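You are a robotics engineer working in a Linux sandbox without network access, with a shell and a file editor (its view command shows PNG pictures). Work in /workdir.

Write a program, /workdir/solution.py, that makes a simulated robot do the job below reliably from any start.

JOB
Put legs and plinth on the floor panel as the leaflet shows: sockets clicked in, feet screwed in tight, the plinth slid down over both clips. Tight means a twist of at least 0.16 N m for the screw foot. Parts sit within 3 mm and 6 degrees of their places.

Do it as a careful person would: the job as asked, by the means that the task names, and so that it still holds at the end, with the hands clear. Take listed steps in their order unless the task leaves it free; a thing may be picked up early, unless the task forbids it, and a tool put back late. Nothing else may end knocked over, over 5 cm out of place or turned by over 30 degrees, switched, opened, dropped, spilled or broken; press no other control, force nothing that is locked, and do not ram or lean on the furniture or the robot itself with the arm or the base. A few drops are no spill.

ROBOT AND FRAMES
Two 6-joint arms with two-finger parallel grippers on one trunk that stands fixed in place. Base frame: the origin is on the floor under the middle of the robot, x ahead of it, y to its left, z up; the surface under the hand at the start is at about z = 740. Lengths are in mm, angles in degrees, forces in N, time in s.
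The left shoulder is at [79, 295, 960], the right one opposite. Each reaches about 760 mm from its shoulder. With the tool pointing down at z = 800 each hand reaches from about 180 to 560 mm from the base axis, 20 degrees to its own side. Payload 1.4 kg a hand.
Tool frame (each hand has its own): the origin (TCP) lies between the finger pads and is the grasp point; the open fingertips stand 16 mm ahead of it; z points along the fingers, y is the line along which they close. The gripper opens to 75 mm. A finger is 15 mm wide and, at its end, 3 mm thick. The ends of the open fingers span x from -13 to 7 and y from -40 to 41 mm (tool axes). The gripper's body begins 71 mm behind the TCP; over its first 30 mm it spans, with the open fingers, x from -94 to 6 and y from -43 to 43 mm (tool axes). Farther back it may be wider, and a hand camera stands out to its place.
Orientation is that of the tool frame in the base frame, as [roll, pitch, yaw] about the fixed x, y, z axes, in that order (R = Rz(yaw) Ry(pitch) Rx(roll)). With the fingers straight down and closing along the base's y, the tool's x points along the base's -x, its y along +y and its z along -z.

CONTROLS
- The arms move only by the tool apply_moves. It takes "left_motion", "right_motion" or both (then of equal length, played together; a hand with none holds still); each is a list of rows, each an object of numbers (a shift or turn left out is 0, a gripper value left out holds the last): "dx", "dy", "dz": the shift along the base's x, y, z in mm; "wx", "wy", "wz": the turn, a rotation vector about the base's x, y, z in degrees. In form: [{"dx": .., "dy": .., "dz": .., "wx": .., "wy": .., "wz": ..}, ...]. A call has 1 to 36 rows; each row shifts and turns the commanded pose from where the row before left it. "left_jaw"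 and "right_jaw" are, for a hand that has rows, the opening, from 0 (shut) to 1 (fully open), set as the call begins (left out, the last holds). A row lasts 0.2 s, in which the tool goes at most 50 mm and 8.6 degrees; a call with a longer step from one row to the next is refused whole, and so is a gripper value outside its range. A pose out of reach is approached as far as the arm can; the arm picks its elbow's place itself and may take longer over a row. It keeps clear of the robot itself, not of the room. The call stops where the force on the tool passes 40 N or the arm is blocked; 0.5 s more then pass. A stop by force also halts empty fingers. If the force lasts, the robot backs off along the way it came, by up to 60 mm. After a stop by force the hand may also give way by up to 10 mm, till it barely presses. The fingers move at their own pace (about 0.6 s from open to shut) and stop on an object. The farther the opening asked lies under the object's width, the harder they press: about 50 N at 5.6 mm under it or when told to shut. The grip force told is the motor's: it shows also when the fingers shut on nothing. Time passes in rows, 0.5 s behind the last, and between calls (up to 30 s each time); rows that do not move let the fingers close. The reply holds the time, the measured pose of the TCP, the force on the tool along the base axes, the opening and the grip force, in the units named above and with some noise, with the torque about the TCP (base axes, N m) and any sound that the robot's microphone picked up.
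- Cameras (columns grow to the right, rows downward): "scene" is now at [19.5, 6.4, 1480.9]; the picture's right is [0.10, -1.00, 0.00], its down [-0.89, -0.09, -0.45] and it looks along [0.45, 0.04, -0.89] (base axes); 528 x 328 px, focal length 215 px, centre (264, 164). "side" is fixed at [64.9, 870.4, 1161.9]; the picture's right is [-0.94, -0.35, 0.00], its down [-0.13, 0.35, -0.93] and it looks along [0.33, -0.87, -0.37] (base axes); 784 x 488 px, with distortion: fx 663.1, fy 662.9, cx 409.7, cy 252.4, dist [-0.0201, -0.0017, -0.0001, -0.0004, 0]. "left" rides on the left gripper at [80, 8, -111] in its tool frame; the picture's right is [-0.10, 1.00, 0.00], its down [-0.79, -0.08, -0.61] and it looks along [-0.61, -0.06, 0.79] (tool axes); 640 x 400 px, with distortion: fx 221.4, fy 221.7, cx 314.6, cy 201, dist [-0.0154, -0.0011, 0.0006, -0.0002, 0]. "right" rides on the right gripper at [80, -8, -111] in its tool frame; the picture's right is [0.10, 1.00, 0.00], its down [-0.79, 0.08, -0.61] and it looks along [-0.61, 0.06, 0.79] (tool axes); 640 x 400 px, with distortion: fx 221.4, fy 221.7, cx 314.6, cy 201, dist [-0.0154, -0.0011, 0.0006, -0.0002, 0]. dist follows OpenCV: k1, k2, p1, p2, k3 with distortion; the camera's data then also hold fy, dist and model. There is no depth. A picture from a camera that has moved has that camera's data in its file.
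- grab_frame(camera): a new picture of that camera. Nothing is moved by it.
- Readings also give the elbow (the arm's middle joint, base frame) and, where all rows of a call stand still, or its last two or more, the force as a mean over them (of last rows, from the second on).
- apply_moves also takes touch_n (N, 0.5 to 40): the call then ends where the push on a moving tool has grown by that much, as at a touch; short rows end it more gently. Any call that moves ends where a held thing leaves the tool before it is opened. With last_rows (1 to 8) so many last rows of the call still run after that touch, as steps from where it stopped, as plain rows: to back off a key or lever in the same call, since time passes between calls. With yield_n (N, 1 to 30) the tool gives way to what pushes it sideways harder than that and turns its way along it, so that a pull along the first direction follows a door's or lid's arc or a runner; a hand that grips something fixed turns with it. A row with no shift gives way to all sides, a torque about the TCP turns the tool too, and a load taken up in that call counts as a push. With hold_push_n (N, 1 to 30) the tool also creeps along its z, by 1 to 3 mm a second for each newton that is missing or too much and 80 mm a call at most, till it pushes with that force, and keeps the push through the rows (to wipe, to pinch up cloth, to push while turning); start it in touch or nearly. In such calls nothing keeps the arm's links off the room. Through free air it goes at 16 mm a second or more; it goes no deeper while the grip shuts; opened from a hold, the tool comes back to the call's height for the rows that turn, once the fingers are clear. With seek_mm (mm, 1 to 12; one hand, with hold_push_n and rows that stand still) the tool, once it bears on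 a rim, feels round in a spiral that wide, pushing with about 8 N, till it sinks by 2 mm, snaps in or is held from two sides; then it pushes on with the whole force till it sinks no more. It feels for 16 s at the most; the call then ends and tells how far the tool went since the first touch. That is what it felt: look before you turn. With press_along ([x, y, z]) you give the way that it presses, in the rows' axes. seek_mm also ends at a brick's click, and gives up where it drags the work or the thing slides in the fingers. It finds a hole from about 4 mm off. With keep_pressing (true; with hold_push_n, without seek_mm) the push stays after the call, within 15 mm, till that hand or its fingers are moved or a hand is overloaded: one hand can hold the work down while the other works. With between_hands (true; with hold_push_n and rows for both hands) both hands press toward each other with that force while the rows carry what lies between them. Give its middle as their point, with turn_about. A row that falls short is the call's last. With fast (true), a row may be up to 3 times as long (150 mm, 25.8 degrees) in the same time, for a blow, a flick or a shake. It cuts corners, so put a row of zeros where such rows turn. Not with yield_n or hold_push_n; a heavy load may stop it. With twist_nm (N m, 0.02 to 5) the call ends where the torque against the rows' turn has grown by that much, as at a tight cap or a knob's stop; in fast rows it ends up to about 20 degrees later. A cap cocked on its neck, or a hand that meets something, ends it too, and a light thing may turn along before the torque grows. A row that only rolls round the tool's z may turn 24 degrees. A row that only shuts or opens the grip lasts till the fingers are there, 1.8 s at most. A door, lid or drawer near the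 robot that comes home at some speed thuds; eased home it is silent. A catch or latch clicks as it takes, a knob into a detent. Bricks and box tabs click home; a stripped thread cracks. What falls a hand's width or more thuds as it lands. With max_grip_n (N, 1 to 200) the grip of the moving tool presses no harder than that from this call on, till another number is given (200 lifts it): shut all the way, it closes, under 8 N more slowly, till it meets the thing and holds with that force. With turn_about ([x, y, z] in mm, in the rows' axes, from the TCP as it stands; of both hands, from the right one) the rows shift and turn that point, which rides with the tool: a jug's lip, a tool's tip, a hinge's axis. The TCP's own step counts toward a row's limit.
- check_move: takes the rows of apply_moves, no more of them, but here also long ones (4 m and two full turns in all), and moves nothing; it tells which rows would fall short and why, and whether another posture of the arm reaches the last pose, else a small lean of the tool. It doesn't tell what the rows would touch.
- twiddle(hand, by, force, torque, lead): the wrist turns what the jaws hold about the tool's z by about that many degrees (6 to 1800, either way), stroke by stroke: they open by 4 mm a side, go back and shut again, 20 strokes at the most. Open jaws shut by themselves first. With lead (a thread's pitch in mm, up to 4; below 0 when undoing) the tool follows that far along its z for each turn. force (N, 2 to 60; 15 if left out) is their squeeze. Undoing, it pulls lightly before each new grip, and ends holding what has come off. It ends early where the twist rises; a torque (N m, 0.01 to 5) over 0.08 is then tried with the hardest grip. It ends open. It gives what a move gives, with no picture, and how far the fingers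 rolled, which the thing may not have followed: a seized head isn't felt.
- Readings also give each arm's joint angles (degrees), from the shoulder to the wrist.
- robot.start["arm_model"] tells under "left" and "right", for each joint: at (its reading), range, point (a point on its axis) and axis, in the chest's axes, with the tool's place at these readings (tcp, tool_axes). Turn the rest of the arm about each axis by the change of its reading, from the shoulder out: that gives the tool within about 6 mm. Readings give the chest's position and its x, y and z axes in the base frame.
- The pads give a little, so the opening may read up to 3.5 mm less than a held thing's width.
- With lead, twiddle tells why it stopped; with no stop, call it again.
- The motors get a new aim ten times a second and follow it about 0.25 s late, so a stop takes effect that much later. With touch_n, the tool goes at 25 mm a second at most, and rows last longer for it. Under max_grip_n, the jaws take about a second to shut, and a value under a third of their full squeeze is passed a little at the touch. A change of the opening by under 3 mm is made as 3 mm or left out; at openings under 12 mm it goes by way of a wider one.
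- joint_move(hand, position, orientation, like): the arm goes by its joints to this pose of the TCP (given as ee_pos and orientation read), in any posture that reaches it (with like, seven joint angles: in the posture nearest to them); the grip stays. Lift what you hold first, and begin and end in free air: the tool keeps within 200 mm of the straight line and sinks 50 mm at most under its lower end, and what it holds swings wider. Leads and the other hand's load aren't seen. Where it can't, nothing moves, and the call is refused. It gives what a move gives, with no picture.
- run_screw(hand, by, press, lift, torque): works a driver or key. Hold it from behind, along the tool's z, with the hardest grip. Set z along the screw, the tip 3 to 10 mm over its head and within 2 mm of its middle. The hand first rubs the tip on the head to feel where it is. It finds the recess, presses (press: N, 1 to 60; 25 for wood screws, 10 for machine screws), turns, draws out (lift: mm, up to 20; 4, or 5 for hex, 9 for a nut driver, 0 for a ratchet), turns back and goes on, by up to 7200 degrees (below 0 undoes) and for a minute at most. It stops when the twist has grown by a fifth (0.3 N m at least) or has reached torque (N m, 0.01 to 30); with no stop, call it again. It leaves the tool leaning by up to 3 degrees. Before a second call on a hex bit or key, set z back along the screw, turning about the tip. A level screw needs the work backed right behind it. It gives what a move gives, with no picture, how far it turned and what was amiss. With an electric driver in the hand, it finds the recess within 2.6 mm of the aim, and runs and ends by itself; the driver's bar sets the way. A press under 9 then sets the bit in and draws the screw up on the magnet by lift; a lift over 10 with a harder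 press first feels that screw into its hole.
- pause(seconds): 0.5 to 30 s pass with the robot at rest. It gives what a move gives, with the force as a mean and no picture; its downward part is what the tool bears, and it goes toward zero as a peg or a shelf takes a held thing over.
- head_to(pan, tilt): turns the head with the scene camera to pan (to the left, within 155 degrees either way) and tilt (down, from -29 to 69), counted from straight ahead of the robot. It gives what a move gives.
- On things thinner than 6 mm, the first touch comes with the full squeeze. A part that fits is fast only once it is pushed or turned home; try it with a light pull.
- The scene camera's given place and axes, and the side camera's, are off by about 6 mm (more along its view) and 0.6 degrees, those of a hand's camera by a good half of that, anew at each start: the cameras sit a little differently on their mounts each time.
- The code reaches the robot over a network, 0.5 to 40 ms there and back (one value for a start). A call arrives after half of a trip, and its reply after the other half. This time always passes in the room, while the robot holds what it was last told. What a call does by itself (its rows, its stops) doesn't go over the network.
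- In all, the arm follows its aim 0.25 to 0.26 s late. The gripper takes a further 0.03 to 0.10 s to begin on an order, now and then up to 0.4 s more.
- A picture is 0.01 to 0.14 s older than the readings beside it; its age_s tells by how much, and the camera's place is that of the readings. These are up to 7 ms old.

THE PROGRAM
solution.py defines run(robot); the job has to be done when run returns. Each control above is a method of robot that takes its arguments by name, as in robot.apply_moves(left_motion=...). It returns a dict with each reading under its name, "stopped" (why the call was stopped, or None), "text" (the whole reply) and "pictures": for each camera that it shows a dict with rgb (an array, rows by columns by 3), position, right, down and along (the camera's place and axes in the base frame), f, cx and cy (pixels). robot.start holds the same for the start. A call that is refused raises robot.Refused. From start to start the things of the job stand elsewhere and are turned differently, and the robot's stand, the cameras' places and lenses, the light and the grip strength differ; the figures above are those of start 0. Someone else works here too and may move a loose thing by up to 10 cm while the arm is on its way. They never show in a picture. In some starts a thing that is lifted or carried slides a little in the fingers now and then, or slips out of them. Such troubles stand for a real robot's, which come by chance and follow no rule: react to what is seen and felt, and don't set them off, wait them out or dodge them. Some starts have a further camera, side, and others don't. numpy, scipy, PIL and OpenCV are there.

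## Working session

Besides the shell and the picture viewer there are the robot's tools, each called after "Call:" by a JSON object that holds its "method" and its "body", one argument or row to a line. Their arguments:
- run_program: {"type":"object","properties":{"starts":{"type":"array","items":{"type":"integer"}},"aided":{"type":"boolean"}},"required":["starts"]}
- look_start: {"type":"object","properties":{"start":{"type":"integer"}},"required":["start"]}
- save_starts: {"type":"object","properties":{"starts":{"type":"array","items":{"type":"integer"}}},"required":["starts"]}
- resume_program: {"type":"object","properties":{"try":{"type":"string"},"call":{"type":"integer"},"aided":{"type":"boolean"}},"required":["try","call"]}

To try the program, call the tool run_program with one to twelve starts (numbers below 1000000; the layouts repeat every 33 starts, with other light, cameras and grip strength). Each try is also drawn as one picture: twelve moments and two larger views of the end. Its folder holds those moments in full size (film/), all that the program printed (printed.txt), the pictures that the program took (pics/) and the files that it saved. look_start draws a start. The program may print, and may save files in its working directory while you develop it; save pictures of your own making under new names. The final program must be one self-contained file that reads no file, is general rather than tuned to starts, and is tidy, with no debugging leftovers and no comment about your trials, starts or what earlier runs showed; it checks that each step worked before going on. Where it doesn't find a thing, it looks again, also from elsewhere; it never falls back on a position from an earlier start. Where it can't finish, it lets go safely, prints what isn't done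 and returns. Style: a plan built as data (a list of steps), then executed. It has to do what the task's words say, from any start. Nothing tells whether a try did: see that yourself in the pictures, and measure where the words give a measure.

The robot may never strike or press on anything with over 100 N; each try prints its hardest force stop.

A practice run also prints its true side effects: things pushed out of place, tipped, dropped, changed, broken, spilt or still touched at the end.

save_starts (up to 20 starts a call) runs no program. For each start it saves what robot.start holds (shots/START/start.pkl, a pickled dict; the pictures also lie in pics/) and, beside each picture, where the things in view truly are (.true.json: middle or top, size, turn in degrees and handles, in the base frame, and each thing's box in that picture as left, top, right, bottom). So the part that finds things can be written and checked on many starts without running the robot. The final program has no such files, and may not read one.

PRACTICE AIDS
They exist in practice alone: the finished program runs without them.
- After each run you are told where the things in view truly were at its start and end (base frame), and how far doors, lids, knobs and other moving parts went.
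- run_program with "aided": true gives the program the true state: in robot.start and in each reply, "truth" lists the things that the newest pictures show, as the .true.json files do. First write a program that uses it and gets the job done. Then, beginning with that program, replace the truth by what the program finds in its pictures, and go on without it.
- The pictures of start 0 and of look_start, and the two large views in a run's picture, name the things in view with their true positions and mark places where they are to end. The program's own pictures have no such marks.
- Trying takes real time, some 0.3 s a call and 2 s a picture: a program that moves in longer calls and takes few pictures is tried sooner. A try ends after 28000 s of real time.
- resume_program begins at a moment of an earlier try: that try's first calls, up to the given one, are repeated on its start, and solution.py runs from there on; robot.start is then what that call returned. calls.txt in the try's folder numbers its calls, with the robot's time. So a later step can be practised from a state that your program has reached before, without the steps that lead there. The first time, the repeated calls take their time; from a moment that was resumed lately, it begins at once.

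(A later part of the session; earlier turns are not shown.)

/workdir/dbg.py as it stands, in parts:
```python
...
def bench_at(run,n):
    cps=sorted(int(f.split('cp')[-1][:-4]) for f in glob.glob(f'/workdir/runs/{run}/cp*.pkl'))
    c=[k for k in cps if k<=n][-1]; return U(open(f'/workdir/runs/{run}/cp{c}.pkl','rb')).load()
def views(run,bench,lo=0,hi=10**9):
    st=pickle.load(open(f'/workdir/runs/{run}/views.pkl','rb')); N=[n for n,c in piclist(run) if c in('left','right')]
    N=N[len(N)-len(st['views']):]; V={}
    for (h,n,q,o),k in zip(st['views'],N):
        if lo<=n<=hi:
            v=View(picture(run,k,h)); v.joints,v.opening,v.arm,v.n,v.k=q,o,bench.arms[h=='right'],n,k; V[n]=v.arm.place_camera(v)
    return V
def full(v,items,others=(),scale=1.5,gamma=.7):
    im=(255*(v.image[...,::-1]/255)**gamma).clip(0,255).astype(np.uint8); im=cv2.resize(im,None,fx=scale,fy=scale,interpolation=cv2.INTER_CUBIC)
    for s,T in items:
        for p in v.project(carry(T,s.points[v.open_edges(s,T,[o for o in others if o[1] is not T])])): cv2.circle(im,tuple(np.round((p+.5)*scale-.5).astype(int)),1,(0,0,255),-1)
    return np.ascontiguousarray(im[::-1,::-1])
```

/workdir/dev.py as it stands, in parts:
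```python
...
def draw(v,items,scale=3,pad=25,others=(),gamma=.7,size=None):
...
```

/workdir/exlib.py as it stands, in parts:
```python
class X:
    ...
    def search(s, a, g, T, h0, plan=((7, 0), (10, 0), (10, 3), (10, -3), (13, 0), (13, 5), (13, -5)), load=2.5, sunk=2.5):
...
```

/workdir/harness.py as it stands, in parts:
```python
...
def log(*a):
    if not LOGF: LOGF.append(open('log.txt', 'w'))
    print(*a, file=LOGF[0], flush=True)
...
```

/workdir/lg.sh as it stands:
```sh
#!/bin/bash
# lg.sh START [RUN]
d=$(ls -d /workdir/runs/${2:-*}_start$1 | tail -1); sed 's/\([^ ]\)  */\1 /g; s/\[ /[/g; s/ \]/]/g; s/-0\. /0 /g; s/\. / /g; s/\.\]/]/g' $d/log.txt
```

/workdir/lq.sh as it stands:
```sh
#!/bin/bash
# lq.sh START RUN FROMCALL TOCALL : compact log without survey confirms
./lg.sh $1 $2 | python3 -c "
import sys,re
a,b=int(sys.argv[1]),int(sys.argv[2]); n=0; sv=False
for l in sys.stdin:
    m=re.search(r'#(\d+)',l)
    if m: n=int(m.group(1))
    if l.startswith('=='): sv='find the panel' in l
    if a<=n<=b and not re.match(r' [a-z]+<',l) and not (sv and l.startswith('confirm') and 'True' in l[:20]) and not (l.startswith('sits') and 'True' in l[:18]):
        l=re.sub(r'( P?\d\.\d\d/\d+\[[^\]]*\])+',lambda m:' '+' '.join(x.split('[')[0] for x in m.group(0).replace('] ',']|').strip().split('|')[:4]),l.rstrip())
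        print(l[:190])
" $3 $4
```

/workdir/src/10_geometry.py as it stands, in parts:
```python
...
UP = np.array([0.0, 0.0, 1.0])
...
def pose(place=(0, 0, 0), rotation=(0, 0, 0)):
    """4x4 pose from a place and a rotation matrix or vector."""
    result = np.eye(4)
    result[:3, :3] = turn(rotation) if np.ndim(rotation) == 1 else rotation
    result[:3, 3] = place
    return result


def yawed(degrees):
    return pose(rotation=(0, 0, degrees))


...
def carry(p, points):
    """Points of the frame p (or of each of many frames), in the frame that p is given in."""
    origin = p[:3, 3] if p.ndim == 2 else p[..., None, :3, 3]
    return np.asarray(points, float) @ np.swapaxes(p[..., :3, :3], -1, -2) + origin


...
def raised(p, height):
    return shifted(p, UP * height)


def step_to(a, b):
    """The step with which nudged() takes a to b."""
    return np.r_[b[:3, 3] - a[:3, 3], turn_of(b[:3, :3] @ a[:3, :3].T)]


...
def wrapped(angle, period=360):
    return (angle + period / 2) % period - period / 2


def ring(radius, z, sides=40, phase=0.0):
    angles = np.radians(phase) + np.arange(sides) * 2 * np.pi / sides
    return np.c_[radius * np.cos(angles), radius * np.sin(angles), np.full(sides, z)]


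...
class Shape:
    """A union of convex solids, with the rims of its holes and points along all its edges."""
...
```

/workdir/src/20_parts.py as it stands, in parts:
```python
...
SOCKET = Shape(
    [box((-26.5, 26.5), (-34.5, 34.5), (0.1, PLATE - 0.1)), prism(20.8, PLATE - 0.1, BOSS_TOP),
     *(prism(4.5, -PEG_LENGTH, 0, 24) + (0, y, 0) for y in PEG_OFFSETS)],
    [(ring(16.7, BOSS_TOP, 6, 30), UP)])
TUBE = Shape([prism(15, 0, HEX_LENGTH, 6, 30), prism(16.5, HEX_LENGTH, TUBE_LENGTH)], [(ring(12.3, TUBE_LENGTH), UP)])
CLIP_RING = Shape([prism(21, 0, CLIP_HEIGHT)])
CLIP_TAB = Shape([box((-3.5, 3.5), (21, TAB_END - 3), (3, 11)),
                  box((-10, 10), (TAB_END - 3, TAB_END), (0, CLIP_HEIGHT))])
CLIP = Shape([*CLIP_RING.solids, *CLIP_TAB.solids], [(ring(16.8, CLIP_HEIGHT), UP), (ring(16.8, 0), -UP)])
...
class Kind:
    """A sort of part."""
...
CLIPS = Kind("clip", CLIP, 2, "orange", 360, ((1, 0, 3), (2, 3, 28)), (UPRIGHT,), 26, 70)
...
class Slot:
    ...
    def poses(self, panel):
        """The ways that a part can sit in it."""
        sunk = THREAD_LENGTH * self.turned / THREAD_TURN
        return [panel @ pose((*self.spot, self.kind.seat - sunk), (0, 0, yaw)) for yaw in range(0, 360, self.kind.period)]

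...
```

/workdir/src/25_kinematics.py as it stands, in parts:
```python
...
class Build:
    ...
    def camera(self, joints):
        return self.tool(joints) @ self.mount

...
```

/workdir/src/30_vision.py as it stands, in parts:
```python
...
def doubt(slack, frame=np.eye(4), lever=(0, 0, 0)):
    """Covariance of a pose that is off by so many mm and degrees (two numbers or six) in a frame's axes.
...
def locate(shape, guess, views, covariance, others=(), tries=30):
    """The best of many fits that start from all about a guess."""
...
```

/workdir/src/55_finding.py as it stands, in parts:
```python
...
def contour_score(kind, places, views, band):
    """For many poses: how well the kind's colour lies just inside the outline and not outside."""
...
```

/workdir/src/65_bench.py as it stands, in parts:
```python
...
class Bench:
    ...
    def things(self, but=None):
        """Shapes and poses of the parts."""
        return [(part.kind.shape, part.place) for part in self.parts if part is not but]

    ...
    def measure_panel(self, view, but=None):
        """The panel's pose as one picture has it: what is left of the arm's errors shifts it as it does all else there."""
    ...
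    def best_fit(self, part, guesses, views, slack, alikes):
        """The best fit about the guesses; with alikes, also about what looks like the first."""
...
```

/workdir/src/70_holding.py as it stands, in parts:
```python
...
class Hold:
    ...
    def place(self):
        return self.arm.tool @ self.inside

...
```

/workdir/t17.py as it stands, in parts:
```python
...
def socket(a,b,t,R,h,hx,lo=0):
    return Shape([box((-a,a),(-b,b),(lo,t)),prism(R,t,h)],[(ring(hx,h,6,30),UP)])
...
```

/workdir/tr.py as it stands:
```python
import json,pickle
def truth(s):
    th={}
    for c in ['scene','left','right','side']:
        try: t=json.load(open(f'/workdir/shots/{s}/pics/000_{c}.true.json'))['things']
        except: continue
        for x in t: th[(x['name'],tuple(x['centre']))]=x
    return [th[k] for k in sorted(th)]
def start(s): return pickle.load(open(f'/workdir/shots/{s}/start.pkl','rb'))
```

```bash
cd /workdir && for r in runs/037_start*; do s=${r##*start}; echo "## $s"; ./lg.sh $s 037 | awk '/^== put in clip/{f=1} /^== put in the plinth/{f=0} /^== find/{f=0} f' | grep "sits\|work_down\|sight\|lift_off\|survey" | sed -E 's/( P?[0-9]\.[0-9]+\/[0-9]+)\[[^]]*\]/\1/g; s/ F\[.*//' | awk '/work_down/{f=1} /lift_off/{f=0} f' | grep -v work_down | cut -c1-150; done; python3 - <<'E'
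from dbg import *
run='037_start7'
b=bench_at(run,417); V=views(run,b,340,417)
print([(n,v.arm.name) for n,v in V.items()])
L=[]
for n,sl in ((344,8),(355,8),(361,8),(392,9),(405,9),(417,9)):
    v=V[n]; seat=b.slots[sl].poses(b.panel)[0]
    if n in(344,392): seat=raised(seat,77)
    L.append(draw(v,[(CLIP,seat)],pad=35,size=480,others=[(TUBE,b.slots[sl-4].part.place)]))
mos(L,3)
E
```

```text
## 10
 sight #492 0.67/63 0.75/60 P0.54/439 P0.54/439 e[0.3 0.3 2.1 0 -0.3 0.1]
 sits #498 True clip 1 0.60/87 0.46/52 0.48/52 0.48/52 TRUE d[-2 3 1] y2 t0
 sight #542 0.67/97 0.71/50 0.73/48 P0.65/383 e[0.3 1.1 -0.5 5.1 -5.4 1.6]
 sight #544 0.68/96 0.71/45 0.70/44 P0.62/375 e[0.3 1.1 -0.5 5.5 -6.1 0.3]
 sits #550 True clip 2 0.64/88 0.60/72 0.66/63 0.65/62 TRUE d[-2 3 -1] y-1 t1
## 11
 sight #351 0.58/89 0.79/35 0.79/34 P0.64/482 e[-0.2 0.1 -1.1 -0.6 0.2 -1.6]
 sight #353 0.51/97 0.57/47 0.57/47 P0.66/472 e[0 0.3 -0.9 -0.7 0 -0.3]
 sits #359 True clip 1 0.59/107 0.59/107 0.73/49 0.73/50 TRUE d[-1 8 -0] y90 t0
 sight #418 0.61/38 0.02/2 0.00/0 P0.60/378 e[-2.5 0.6 0.3 0.4 -0.3 -0.1]
 sits #424 True clip 2 0.59/91 0.62/91 0.68/58 0.76/53 TRUE d[1 6 2] y88 t1
## 13
 sight #366 0.77/63 0.76/66 P0.53/386 P0.53/386 e[0 -0.8 0.7 -0.8 0.6 0.1]
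 sits #372 False clip 1 0.35/121 0.37/120 0.54/64 0.60/56 TRUE d[-4 6 0] y175 t0
 sight #381 0.69/70 0.71/28 0.85/22 P0.75/288 e[-0.2 0.2 -1.5 -0.6 1 1.3]
 sits #387 True clip 1 0.63/112 0.57/89 0.40/68 0.39/66 TRUE d[-5 7 1] y175 t0
 sight #592 0.57/28 0.81/1 0.00/0 P0.59/290 e[0 -0.3 -2.2 0 -0.6 -0.6]
 sits #598 True clip 2 0.54/98 0.53/91 0.52/55 0.58/51 TRUE d[-4 7 1] y172 t0
## 17
## 20
 sight #508 0.57/87 0.68/34 0.69/34 P0.71/474 e[-0.4 0.2 -0.7 -1.3 0.1 0.6]
 sits #514 False clip 1 0.44/77 0.44/77 0.63/52 0.62/53 TRUE d[8 3 0] y99 t0
 sight #524 0.67/68 0.79/22 0.79/22 P0.72/470 e[0.2 -0.6 -0.2 -2.6 0.2 1.3]
 sits #530 True clip 1 0.37/77 0.38/76 0.51/32 0.49/33 TRUE d[7 2 0] y97 t0
 sight #555 0.90/72 0.90/72 0.90/68 P0.58/434 e[-1 -1.5 0.8 1.8 2.3 -0]
 sits #561 False clip 2 0.42/94 0.54/81 0.65/53 0.65/53 TRUE d[9 4 0] y63 t1
 sight #574 0.83/39 0.82/40 P0.51/241 P0.51/241 e[-2.5 1.1 1.4 -0.8 -0.6 0.2]
 sits #580 True clip 2 0.52/106 0.42/107 0.46/62 0.49/57 TRUE d[9 3 0] y95 t1
## 7
 sight #355 0.53/86 0.77/32 0.76/32 P0.66/467 e[0 -0.4 -1.6 -0.1 0.8 -1.2]
 sits #361 False clip 1 0.50/78 0.53/74 0.75/33 0.77/33 TRUE d[3 -3 0] y91 t1
 sight #371 0.59/91 0.78/34 0.77/35 P0.65/478 e[0 -0.9 -1.3 -2.6 2.8 -0]
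 sits #377 True clip 1 0.46/96 0.46/96 0.59/52 0.57/54 TRUE d[2 -5 -0] y93 t1
 sight #405 0.81/54 0.82/53 0.82/41 P0.57/407 e[0.4 -0.1 -0.5 0.4 -2.1 -15.4]
 sight #407 0.82/35 0.81/33 P0.53/403 P0.53/403 e[0.4 0.4 -0.6 0.3 -2.4 -10.3]
 sight #409 0.75/33 0.75/33 P0.52/408 P0.52/408 e[0.2 0.6 -1.1 0.2 -1.3 -5.5]
 sight #411 0.75/42 0.73/43 P0.54/403 P0.54/403 e[0 0.3 -0.7 0.1 -1.4 -0.7]
 sits #417 False clip 2 0.43/88 0.61/50 0.62/49 0.51/75 TRUE d[2 -8 1] y104 t0
 sight #426 0.63/44 0.02/1 0.84/1 P0.70/367 e[-0.1 1 0.2 -0.3 -0.6 -1.1]
 sits #433 True clip 2 0.52/90 0.53/84 0.59/59 0.56/57 TRUE d[3 -7 1] y91 t0
## 9
 sight #427 0.55/38 0.81/25 0.81/24 P0.57/368 e[0.5 1.1 0.5 0.8 -0.2 0.2]
 sits #433 True clip 1 0.46/75 0.46/74 0.41/42 0.52/32 TRUE d[6 -4 -2] y91 t0
 sight #617 0.56/100 0.46/52 0.54/43 P0.69/413 e[0.6 -0.4 -0.1 -0.2 0.3 0.9]
 sits #624 True clip 2 0.61/97 0.61/96 0.68/57 0.72/56 TRUE d[4 0 1] y91 t0
[(340, 'left'), (342, 'left'), (344, 'left'), (348, 'left'), (355, 'left'), (361, 'left'), (363, 'left'), (371, 'left'), (377, 'left'), (380, 'right'), (388, 'right'), (390, 'right'), (392, 'right'), (397, 'right'), (405, 'right'), (407, 'right'), (409, 'right'), (411, 'right'), (417, 'right')]
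```

View /workdir/v/a.png

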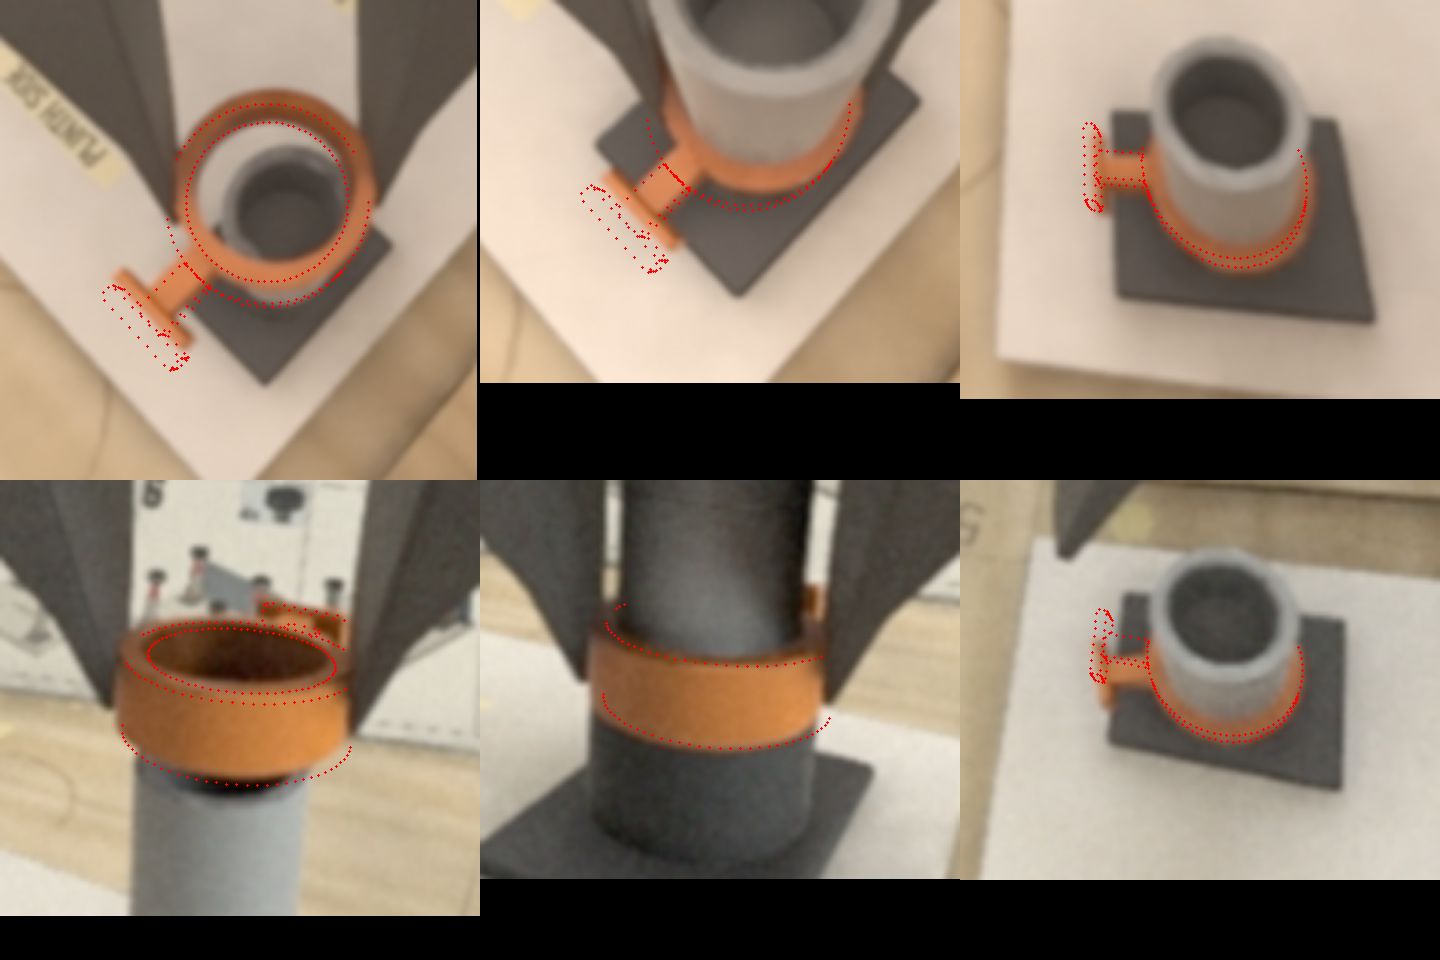

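```bash
cd /workdir && cat > cy.py <<'E'
from dbg import *
import re
C=[]
for run in sorted(r.split('/')[-1] for r in glob.glob('runs/037_start*')+glob.glob('runs/032_start*')):
    py=None
    for l in open(f'runs/{run}/log.txt'):
        m=re.search(r'sits #(\d+) \w+ socket.*TRUE d\[[^\]]*\] y(-?\d+)',l)
        if m: py=int(m.group(2))
        m=re.search(r'^ sits #(\d+) (\w+) clip (\d).*TRUE d\[[^\]]*\] y(-?\d+)',l)
        if m: C.append((run,int(m.group(1)),m.group(2),int(m.group(3)),wrapped(int(m.group(4))-py,180)))
TAB=Kind('tab',CLIP_TAB,1,'orange',360,(),(),0,0)
L=[]
for run,n,ok,k,true in C:
    b=bench_at(run,n); v=views(run,b,n,n)[n]; slot=b.slots[7+k]
    part=slot.part or min((p for p in b.loose if p.kind is CLIPS),key=lambda p:np.linalg.norm(p.place[:3,3]-slot.poses(b.panel)[0][:3,3]))
    panel=b.measure_panel(v,part); seat=slot.poses(panel)[0]; part.place=seat; others=b.things(part)
    f=b.best_fit(part,[seat],[v],(2.5,2.5,3.5,2,2,4),True); e1=step_to(seat,f.place)
    f2=locate(CLIP,seat,[v],doubt((2.5,2.5,2.5,0.3,0.3,8),seat),others,30); e2=step_to(seat,f2.place)
    leg=Shape([*(carry(pose((0,0,-26)),s) for s in SOCKET.solids[:2]),*(carry(pose((0,0,-20)),s) for s in TUBE.solids[1:]),*CLIP_RING.solids],[(ring(12.3,70),UP)])
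    g=locate(leg,seat,[v],doubt((2,2,2,0.3,0.3,0.5),seat),[(CLIP_TAB,seat)],10)
    f3=locate(CLIP,g.place,[v],doubt((.15,.15,.3,0.1,0.1,8),seat),others,10); e3=step_to(g.place,f3.place)
    ys=np.arange(-40,40.1,.5); sc=ndimage.gaussian_filter1d(contour_score(TAB,np.array([g.place@yawed(y) for y in ys]),[v],1.5),3)
    print(run,n,ok,'true',true,'now %.1f %.2f'%(e1[5],f.support),'flat %.1f %.2f'%(e2[5],f2.support),'leg %.1f %.2f %.2f'%(e3[5],f3.support,g.support),'colour %.1f %.2f'%(ys[sc.argmax()],sc.max()),'dist %.0f'%np.linalg.norm(v.camera[:3,3]-seat[:3,3]),flush=True)
    if run[:3]=='037': L.append(draw(v,[(CLIP,f3.place)],pad=14,size=300,others=others))
mos(L,6)
E
python3 cy.py; cat pe_out.txt
```

```text
032_start0 567 True true -3.0 now 0.7 0.48 flat -2.6 0.52 leg -1.9 0.42 0.72 colour -3.0 0.28 dist 301
032_start0 598 False true 0.0 now -0.7 0.53 flat -1.0 0.52 leg 0.3 0.53 0.68 colour 0.0 0.40 dist 264
032_start0 613 True true 0.0 now -0.6 0.57 flat -1.0 0.55 leg -0.1 0.56 0.63 colour -1.0 0.35 dist 271
032_start15 656 True true -1.0 now 2.8 0.55 flat -2.1 0.55 leg -0.7 0.55 0.72 colour -2.5 0.40 dist 303
032_start15 690 True true 1.0 now 1.0 0.65 flat 0.0 0.60 leg 0.9 0.50 0.65 colour 0.0 0.40 dist 271
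032_start23 320 True true -1.0 now -2.1 0.57 flat -2.3 0.57 leg -2.2 0.45 0.75 colour 1.5 0.28 dist 308
032_start23 377 True true 0.0 now -1.2 0.55 flat -2.1 0.54 leg -1.6 0.54 0.68 colour 0.0 0.31 dist 251
032_start24 429 True true -1.0 now -0.8 0.62 flat -1.0 0.61 leg 0.3 0.41 0.49 colour -0.5 0.40 dist 251
032_start24 462 True true 0.0 now 0.8 0.58 flat 1.0 0.58 leg -0.3 0.54 0.76 colour 1.0 0.32 dist 293
032_start7 415 True true 1.0 now -0.1 0.51 flat -0.1 0.50 leg 0.4 0.46 0.68 colour -3.0 0.27 dist 296
032_start7 452 True true 0.0 now -1.1 0.52 flat -0.7 0.53 leg -0.2 0.43 0.77 colour 3.0 0.34 dist 292
032_start8 328 False true -19.0 now -22.8 0.62 flat -1.3 0.51 leg -1.1 0.49 0.71 colour -20.5 0.37 dist 280
032_start8 347 True true 1.0 now -2.6 0.60 flat -2.9 0.57 leg -2.6 0.55 0.72 colour -2.5 0.30 dist 278
032_start8 375 False true -18.0 now -20.8 0.61 flat -19.0 0.45 leg -19.1 0.40 0.52 colour -21.5 0.35 dist 266
032_start8 391 True true 6.0 now 3.2 0.53 flat 7.4 0.43 leg 4.9 0.34 0.63 colour 3.5 0.34 dist 260
037_start10 498 True true 1.0 now 0.6 0.61 flat 0.6 0.62 leg 1.7 0.54 0.60 colour 1.5 0.26 dist 263
037_start10 550 True true -2.0 now -0.6 0.65 flat -0.8 0.66 leg -1.5 0.61 0.73 colour -2.0 0.34 dist 243
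037_start11 359 True true 2.0 now 2.1 0.61 flat 1.9 0.59 leg 3.0 0.43 0.60 colour 1.0 0.44 dist 213
037_start11 424 True true 0.0 now 0.5 0.61 flat 0.8 0.55 leg 1.4 0.51 0.64 colour 0.5 0.38 dist 253
037_start13 372 False true 1.0 now -3.5 0.36 flat -4.7 0.33 leg 0.0 0.38 0.70 colour -3.0 0.21 dist 240
037_start13 387 True true 1.0 now 0.6 0.59 flat 0.9 0.64 leg -0.4 0.53 0.60 colour 0.0 0.35 dist 232
037_start13 598 True true -2.0 now -1.8 0.55 flat -2.2 0.55 leg -3.6 0.45 0.64 colour -2.5 0.27 dist 256
037_start20 514 False true 7.0 now 1.7 0.45 flat 2.3 0.45 leg 2.3 0.45 0.72 colour 4.0 0.32 dist 278
037_start20 530 True true 5.0 now -0.1 0.39 flat 0.2 0.38 leg 1.5 0.47 0.72 colour 2.5 0.31 dist 279
037_start20 561 False true -29.0 now -32.9 0.55 flat -16.0 0.49 leg -5.2 0.46 0.73 colour -25.5 0.23 dist 279
037_start20 580 True true 3.0 now 0.2 0.53 flat 0.6 0.52 leg 0.4 0.51 0.65 colour 16.0 0.25 dist 210
037_start7 361 False true 1.0 now -1.5 0.46 flat -0.3 0.45 leg -1.3 0.41 0.68 colour 0.0 0.33 dist 277
037_start7 377 True true 3.0 now 1.6 0.47 flat 1.8 0.46 leg 1.9 0.45 0.72 colour 3.0 0.31 dist 274
037_start7 417 False true 14.0 now 11.8 0.55 flat 12.1 0.51 leg 13.4 0.51 0.75 colour 15.0 0.32 dist 295
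037_start7 433 True true 1.0 now -0.4 0.53 flat -0.4 0.51 leg 0.5 0.48 0.76 colour 2.0 0.35 dist 293
037_start9 433 True true 1.0 now 0.5 0.47 flat -0.1 0.48 leg 1.6 0.40 0.57 colour 0.5 0.40 dist 290
037_start9 624 True true 1.0 now 0.8 0.62 flat 0.7 0.60 leg 0.2 0.46 0.67 colour 5.0 0.26 dist 270
0 (48s) weak [0.93 0.97]
1 (35s) weak []
```

View /workdir/v/a.png

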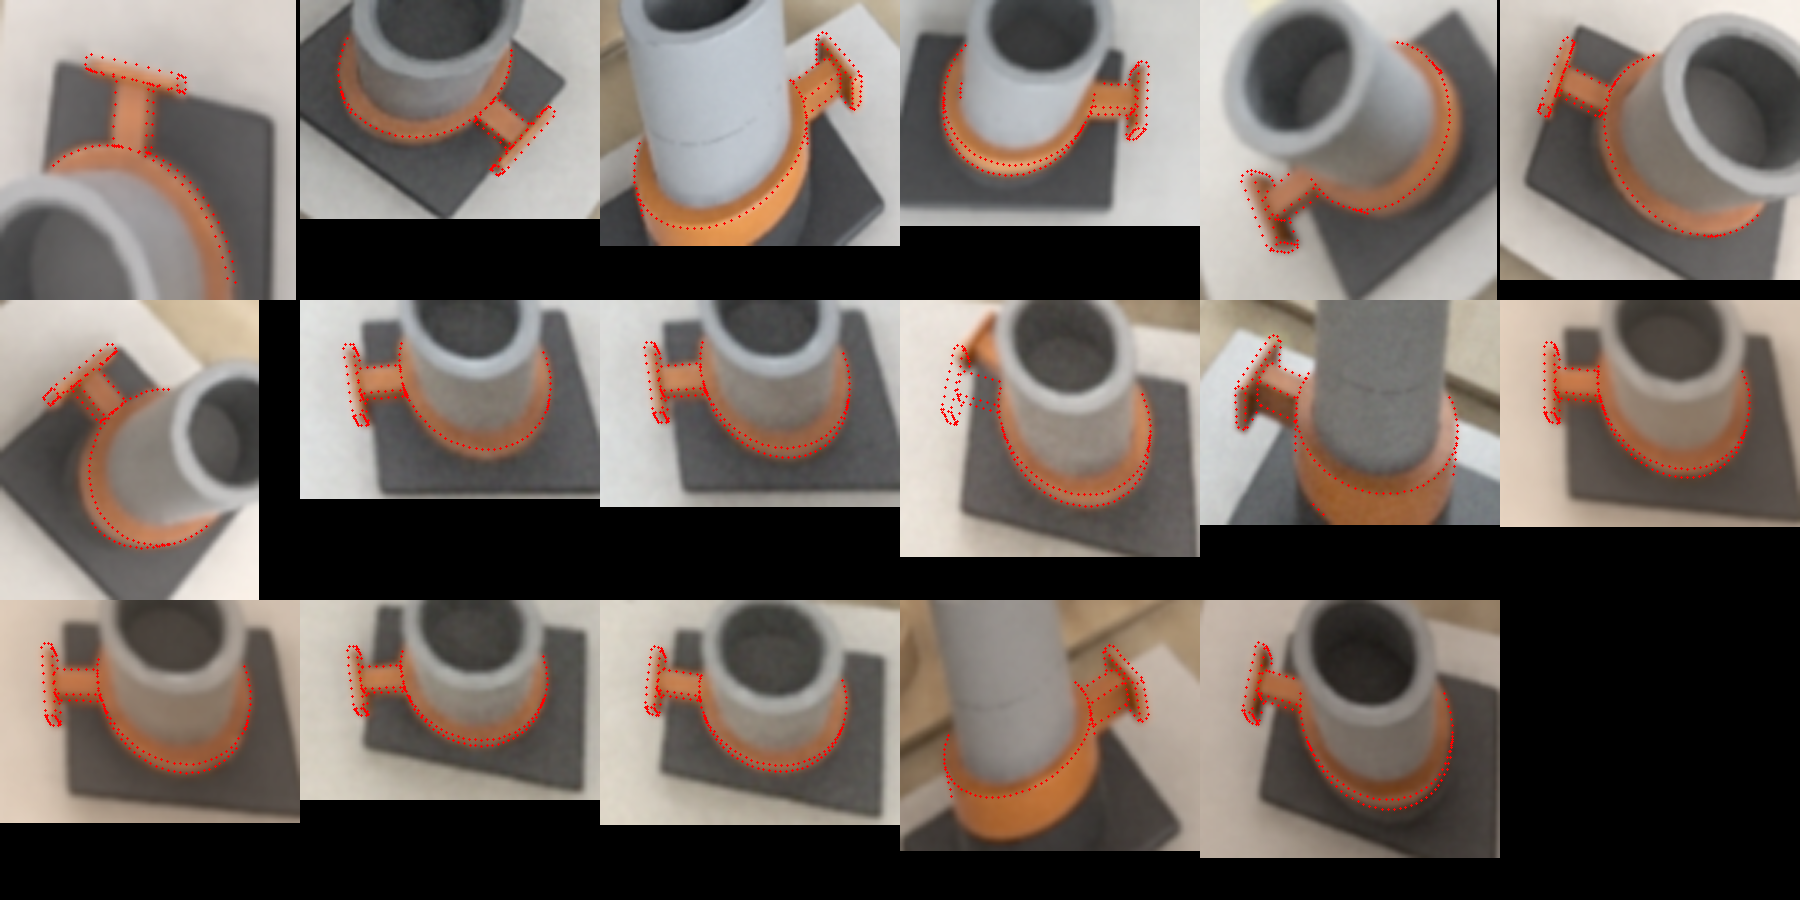

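```bash
cd /workdir && ./lq.sh 7 037 433 500 | cut -c1-200 | head -40;  sed 's/  */ /g' runs/037_start7/trace.txt | awk '($1>=434 && $1<=458)'; python3 - <<'E'
from dbg import *
run='037_start7'
b=bench_at(run,433); V=views(run,b,434,458)
print([(n,v.arm.name) for n,v in V.items()])
mos([full(v,[],scale=1.0) for v in V.values()],3)
E
```

```text
 sits #433 True clip 2 0.52/90 0.53/84 0.59/59 0.56/57 TRUE d[3 -7 1] y91 t0
== put in the plinth #433 t=803.4 real=1371
hang_plinth( the plinth ) #433
 plan_move #433 None
 plan_move #433 Move(42.2 right w29 at goal [-29 -50 -56] <[429.6 -459.6 740] y-151 t0> rest)
 plan_scoop #433 None
 choose_part #433 plinth<[436.9 -413 755] y174 t90> Move(42.2 right w29 at goal [-29 -50 -56] <[429.6 -459.6 740] y-151 t0> rest)
 confirm #435 True plinth<[435.7 -411.7 756] y174 t91> 0.57/243 0.83/132 0.50/229 0.83/132 TRUE d[-2 -2 0] y-6 t90
 take #441 o29.7 e[0.1 2.2 1.7 0.5 -0.2 -0.4] tool [30 27 -93] (7s)
 lift_off #443 0.63/207 0.33/219 0.28/212 0.30/211 TRUE d[-1 -2 1] y-6 t90
 plan_move #443 None
 set_down( <[429.6 -459.6 740] y-151 t0> ) #443
  confirm #455 False plinth<[438.8 -460 747.2] y-151 t2> 0.34/255 0.55/148 0.38/237 0.52/148 TRUE d[-32 49 45] y30 t90
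SETBACK the plinth didn't stay where it was set down
== find the panel and the parts #455 t=840.4 real=1423
free_hands( ) #455
confirm #494 False plinth<[438.8 -460 747.2] y-151 t2> 0.24/1448 0.33/1027 0.26/1419 0.34/1006 TRUE d[-32 49 45] y30 t90
survey #494 panel <[412.1 45.9 758] y-90 t0> missing []
      foot<[481.6 -210.4 747.4] y-175 t1>
      foot<[316.9 -263 748.6] y100 t1>
      foot<[308.9 -146.3 748.4] y172 t2>
      foot<[403.8 -263.4 748.3] y118 t2>
      plinth<[444.5 -472.7 755] y-150 t91> (76s)
== put in the plinth #494 t=913.5 real=1499
hang_plinth( the plinth ) #494
 plan_move #494 None
 plan_move #494 None
 plan_scoop #494 None
SETBACK no way was found to bring a plinth to its place
== find the panel and the parts #494 t=913.5 real=1500
free_hands( ) #494
434 810.6 r 24 {'right_jaw': 0.65} [329.4, -460.7, 832.8] F [-0.6, 1.0, -0.6] T [0.0, 0.02, -0.02] o 48.8 
436 812.8 r 6 [330.1, -443.8, 810.1] F [-1.2, -0.4, 0.4] T [0.01, 0.0, 0.01] o 48.8 
437 815.0 r 8 [329.5, -443.8, 776.9] F [0.1, -0.5, 0.5] T [-0.03, 0.0, 0.0] o 48.8 
438 815.7 r 1 [329.2, -443.3, 775.8] F [0.6, 0.7, 1.1] T [-0.02, 0.04, 0.02] o 48.8 
439 816.4 r 1 [328.8, -443.6, 775.6] F [0.1, 0.6, 3.9] T [0.0, 0.14, 0.04] o 48.8 
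440 817.1 r 1 [328.7, -442.0, 775.7] F [0.8, -1.0, 1.0] T [-0.02, 0.03, 0.03] o 48.8 
441 818.0 r 1 {'max_grip_n': 200, 'right_jaw': 0.0} [328.6, -440.6, 775.9] F [-0.5, -3.3, 2.2] T [0.07, 0.06, 0.22] o 29.7 
442 820.2 r 8 [329.1, -437.4, 807.3] F [-0.5, -0.1, -4.4] T [0.03, 0.34, -0.04] o 29.7 
444 826.8 r 27 [329.7, -490.8, 812.4] F [0.6, -0.2, -1.7] T [-0.1, 0.36, -0.02] o 29.7 
446 829.2 r 7 [334.6, -492.8, 788.7] F [-0.6, 0.0, -1.0] T [-0.04, 0.23, 0.02] o 29.7 
447 829.9 r 1 [333.6, -493.1, 788.2] F [-0.8, 0.8, 0.2] T [0.04, 0.13, 0.08] o 29.7 
448 830.7 r 1 [333.6, -492.0, 788.5] F [0.8, -0.3, -2.2] T [0.07, 0.09, 0.01] o 29.7 
449 832.8 r 8 [334.6, -492.4, 782.8] F [-0.1, 0.2, 2.2] T [0.07, -0.1, 0.06] o 29.7 
450 834.7 r 7 [333.6, -492.1, 781.9] F [-2.4, 0.4, 5.7] T [0.32, -0.59, 0.16] o 29.7 
451 835.8 r 3 [336.0, -491.7, 782.8] F [-2.6, 0.1, 2.5] T [0.13, -0.13, 0.11] o 29.7 
452 836.5 r 1 [337.9, -491.6, 782.6] F [-0.3, 2.2, 5.1] T [0.0, 0.23, -0.08] o 29.7 
453 838.3 r 1 {'right_jaw': 0.65} [337.2, -492.3, 782.6] F [0.2, 0.2, 0.0] T [0.03, 0.0, 0.0] o 48.8 
454 840.4 r 8 [326.5, -470.8, 834.1] F [-0.3, -0.8, 0.3] T [0.02, -0.02, -0.03] o 48.8 
456 845.5 r 17 {'right_jaw': 1.0} [274.4, -424.2, 958.2] F [-0.6, -0.3, -0.5] T [-0.03, -0.01, 0.0] o 74.6 
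457 848.8 l 14 {'left_jaw': 1.0} [272.4, 189.6, 916.1] F [0.6, 0.7, -0.5] T [0.0, -0.04, -0.02] o 74.9 
[(435, 'right'), (443, 'right'), (445, 'right'), (455, 'right'), (458, 'left')]
```

View /workdir/v/a.png

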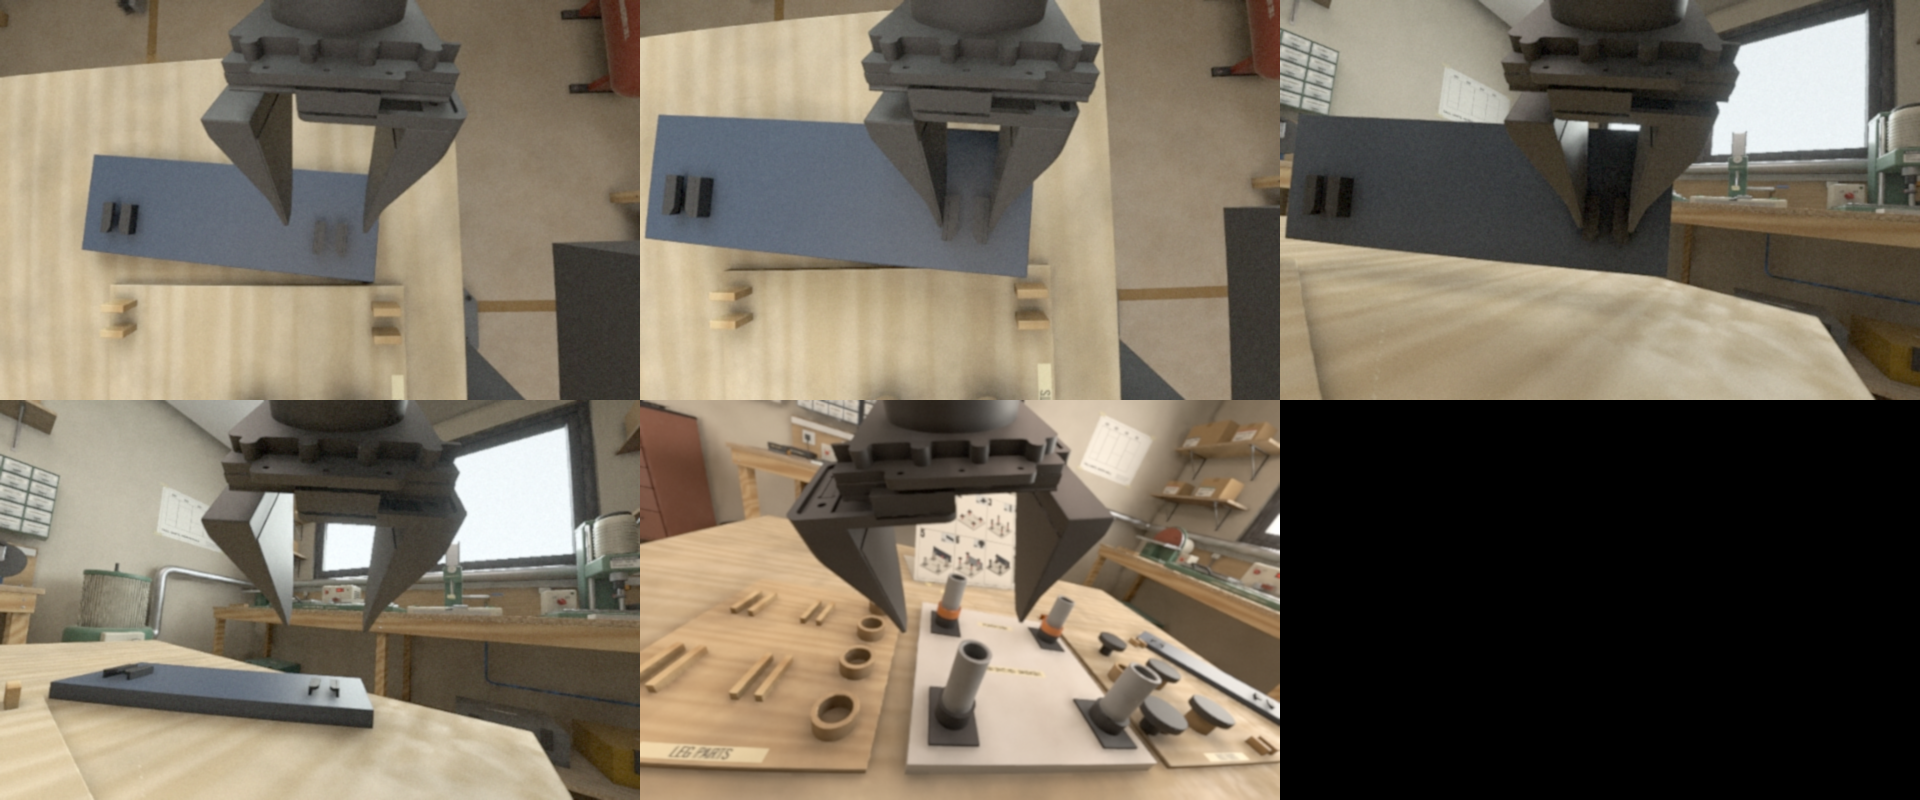

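```bash
cd /workdir && tail -30 pe_out.txt; ps aux | grep -c "pe.py"; wc -l src/*.py
```

```text
0 (48s) weak [0.93 0.97]
1 (35s) weak []
2 (92s) weak [0.94]
3 (67s) weak [0.92]
4 (36s) weak [0.93]
5 (39s) weak []
4
    13 src/00_head.py
   150 src/10_geometry.py
   120 src/20_parts.py
   136 src/25_kinematics.py
   158 src/30_vision.py
   131 src/40_arm.py
   130 src/45_room.py
   136 src/50_calibration.py
   226 src/55_finding.py
   178 src/60_grasps.py
   297 src/65_bench.py
   179 src/70_holding.py
    89 src/72_scooping.py
    35 src/73_fetching.py
   178 src/75_fitting.py
   118 src/78_screwing.py
    90 src/80_plan.py
  2364 total
```

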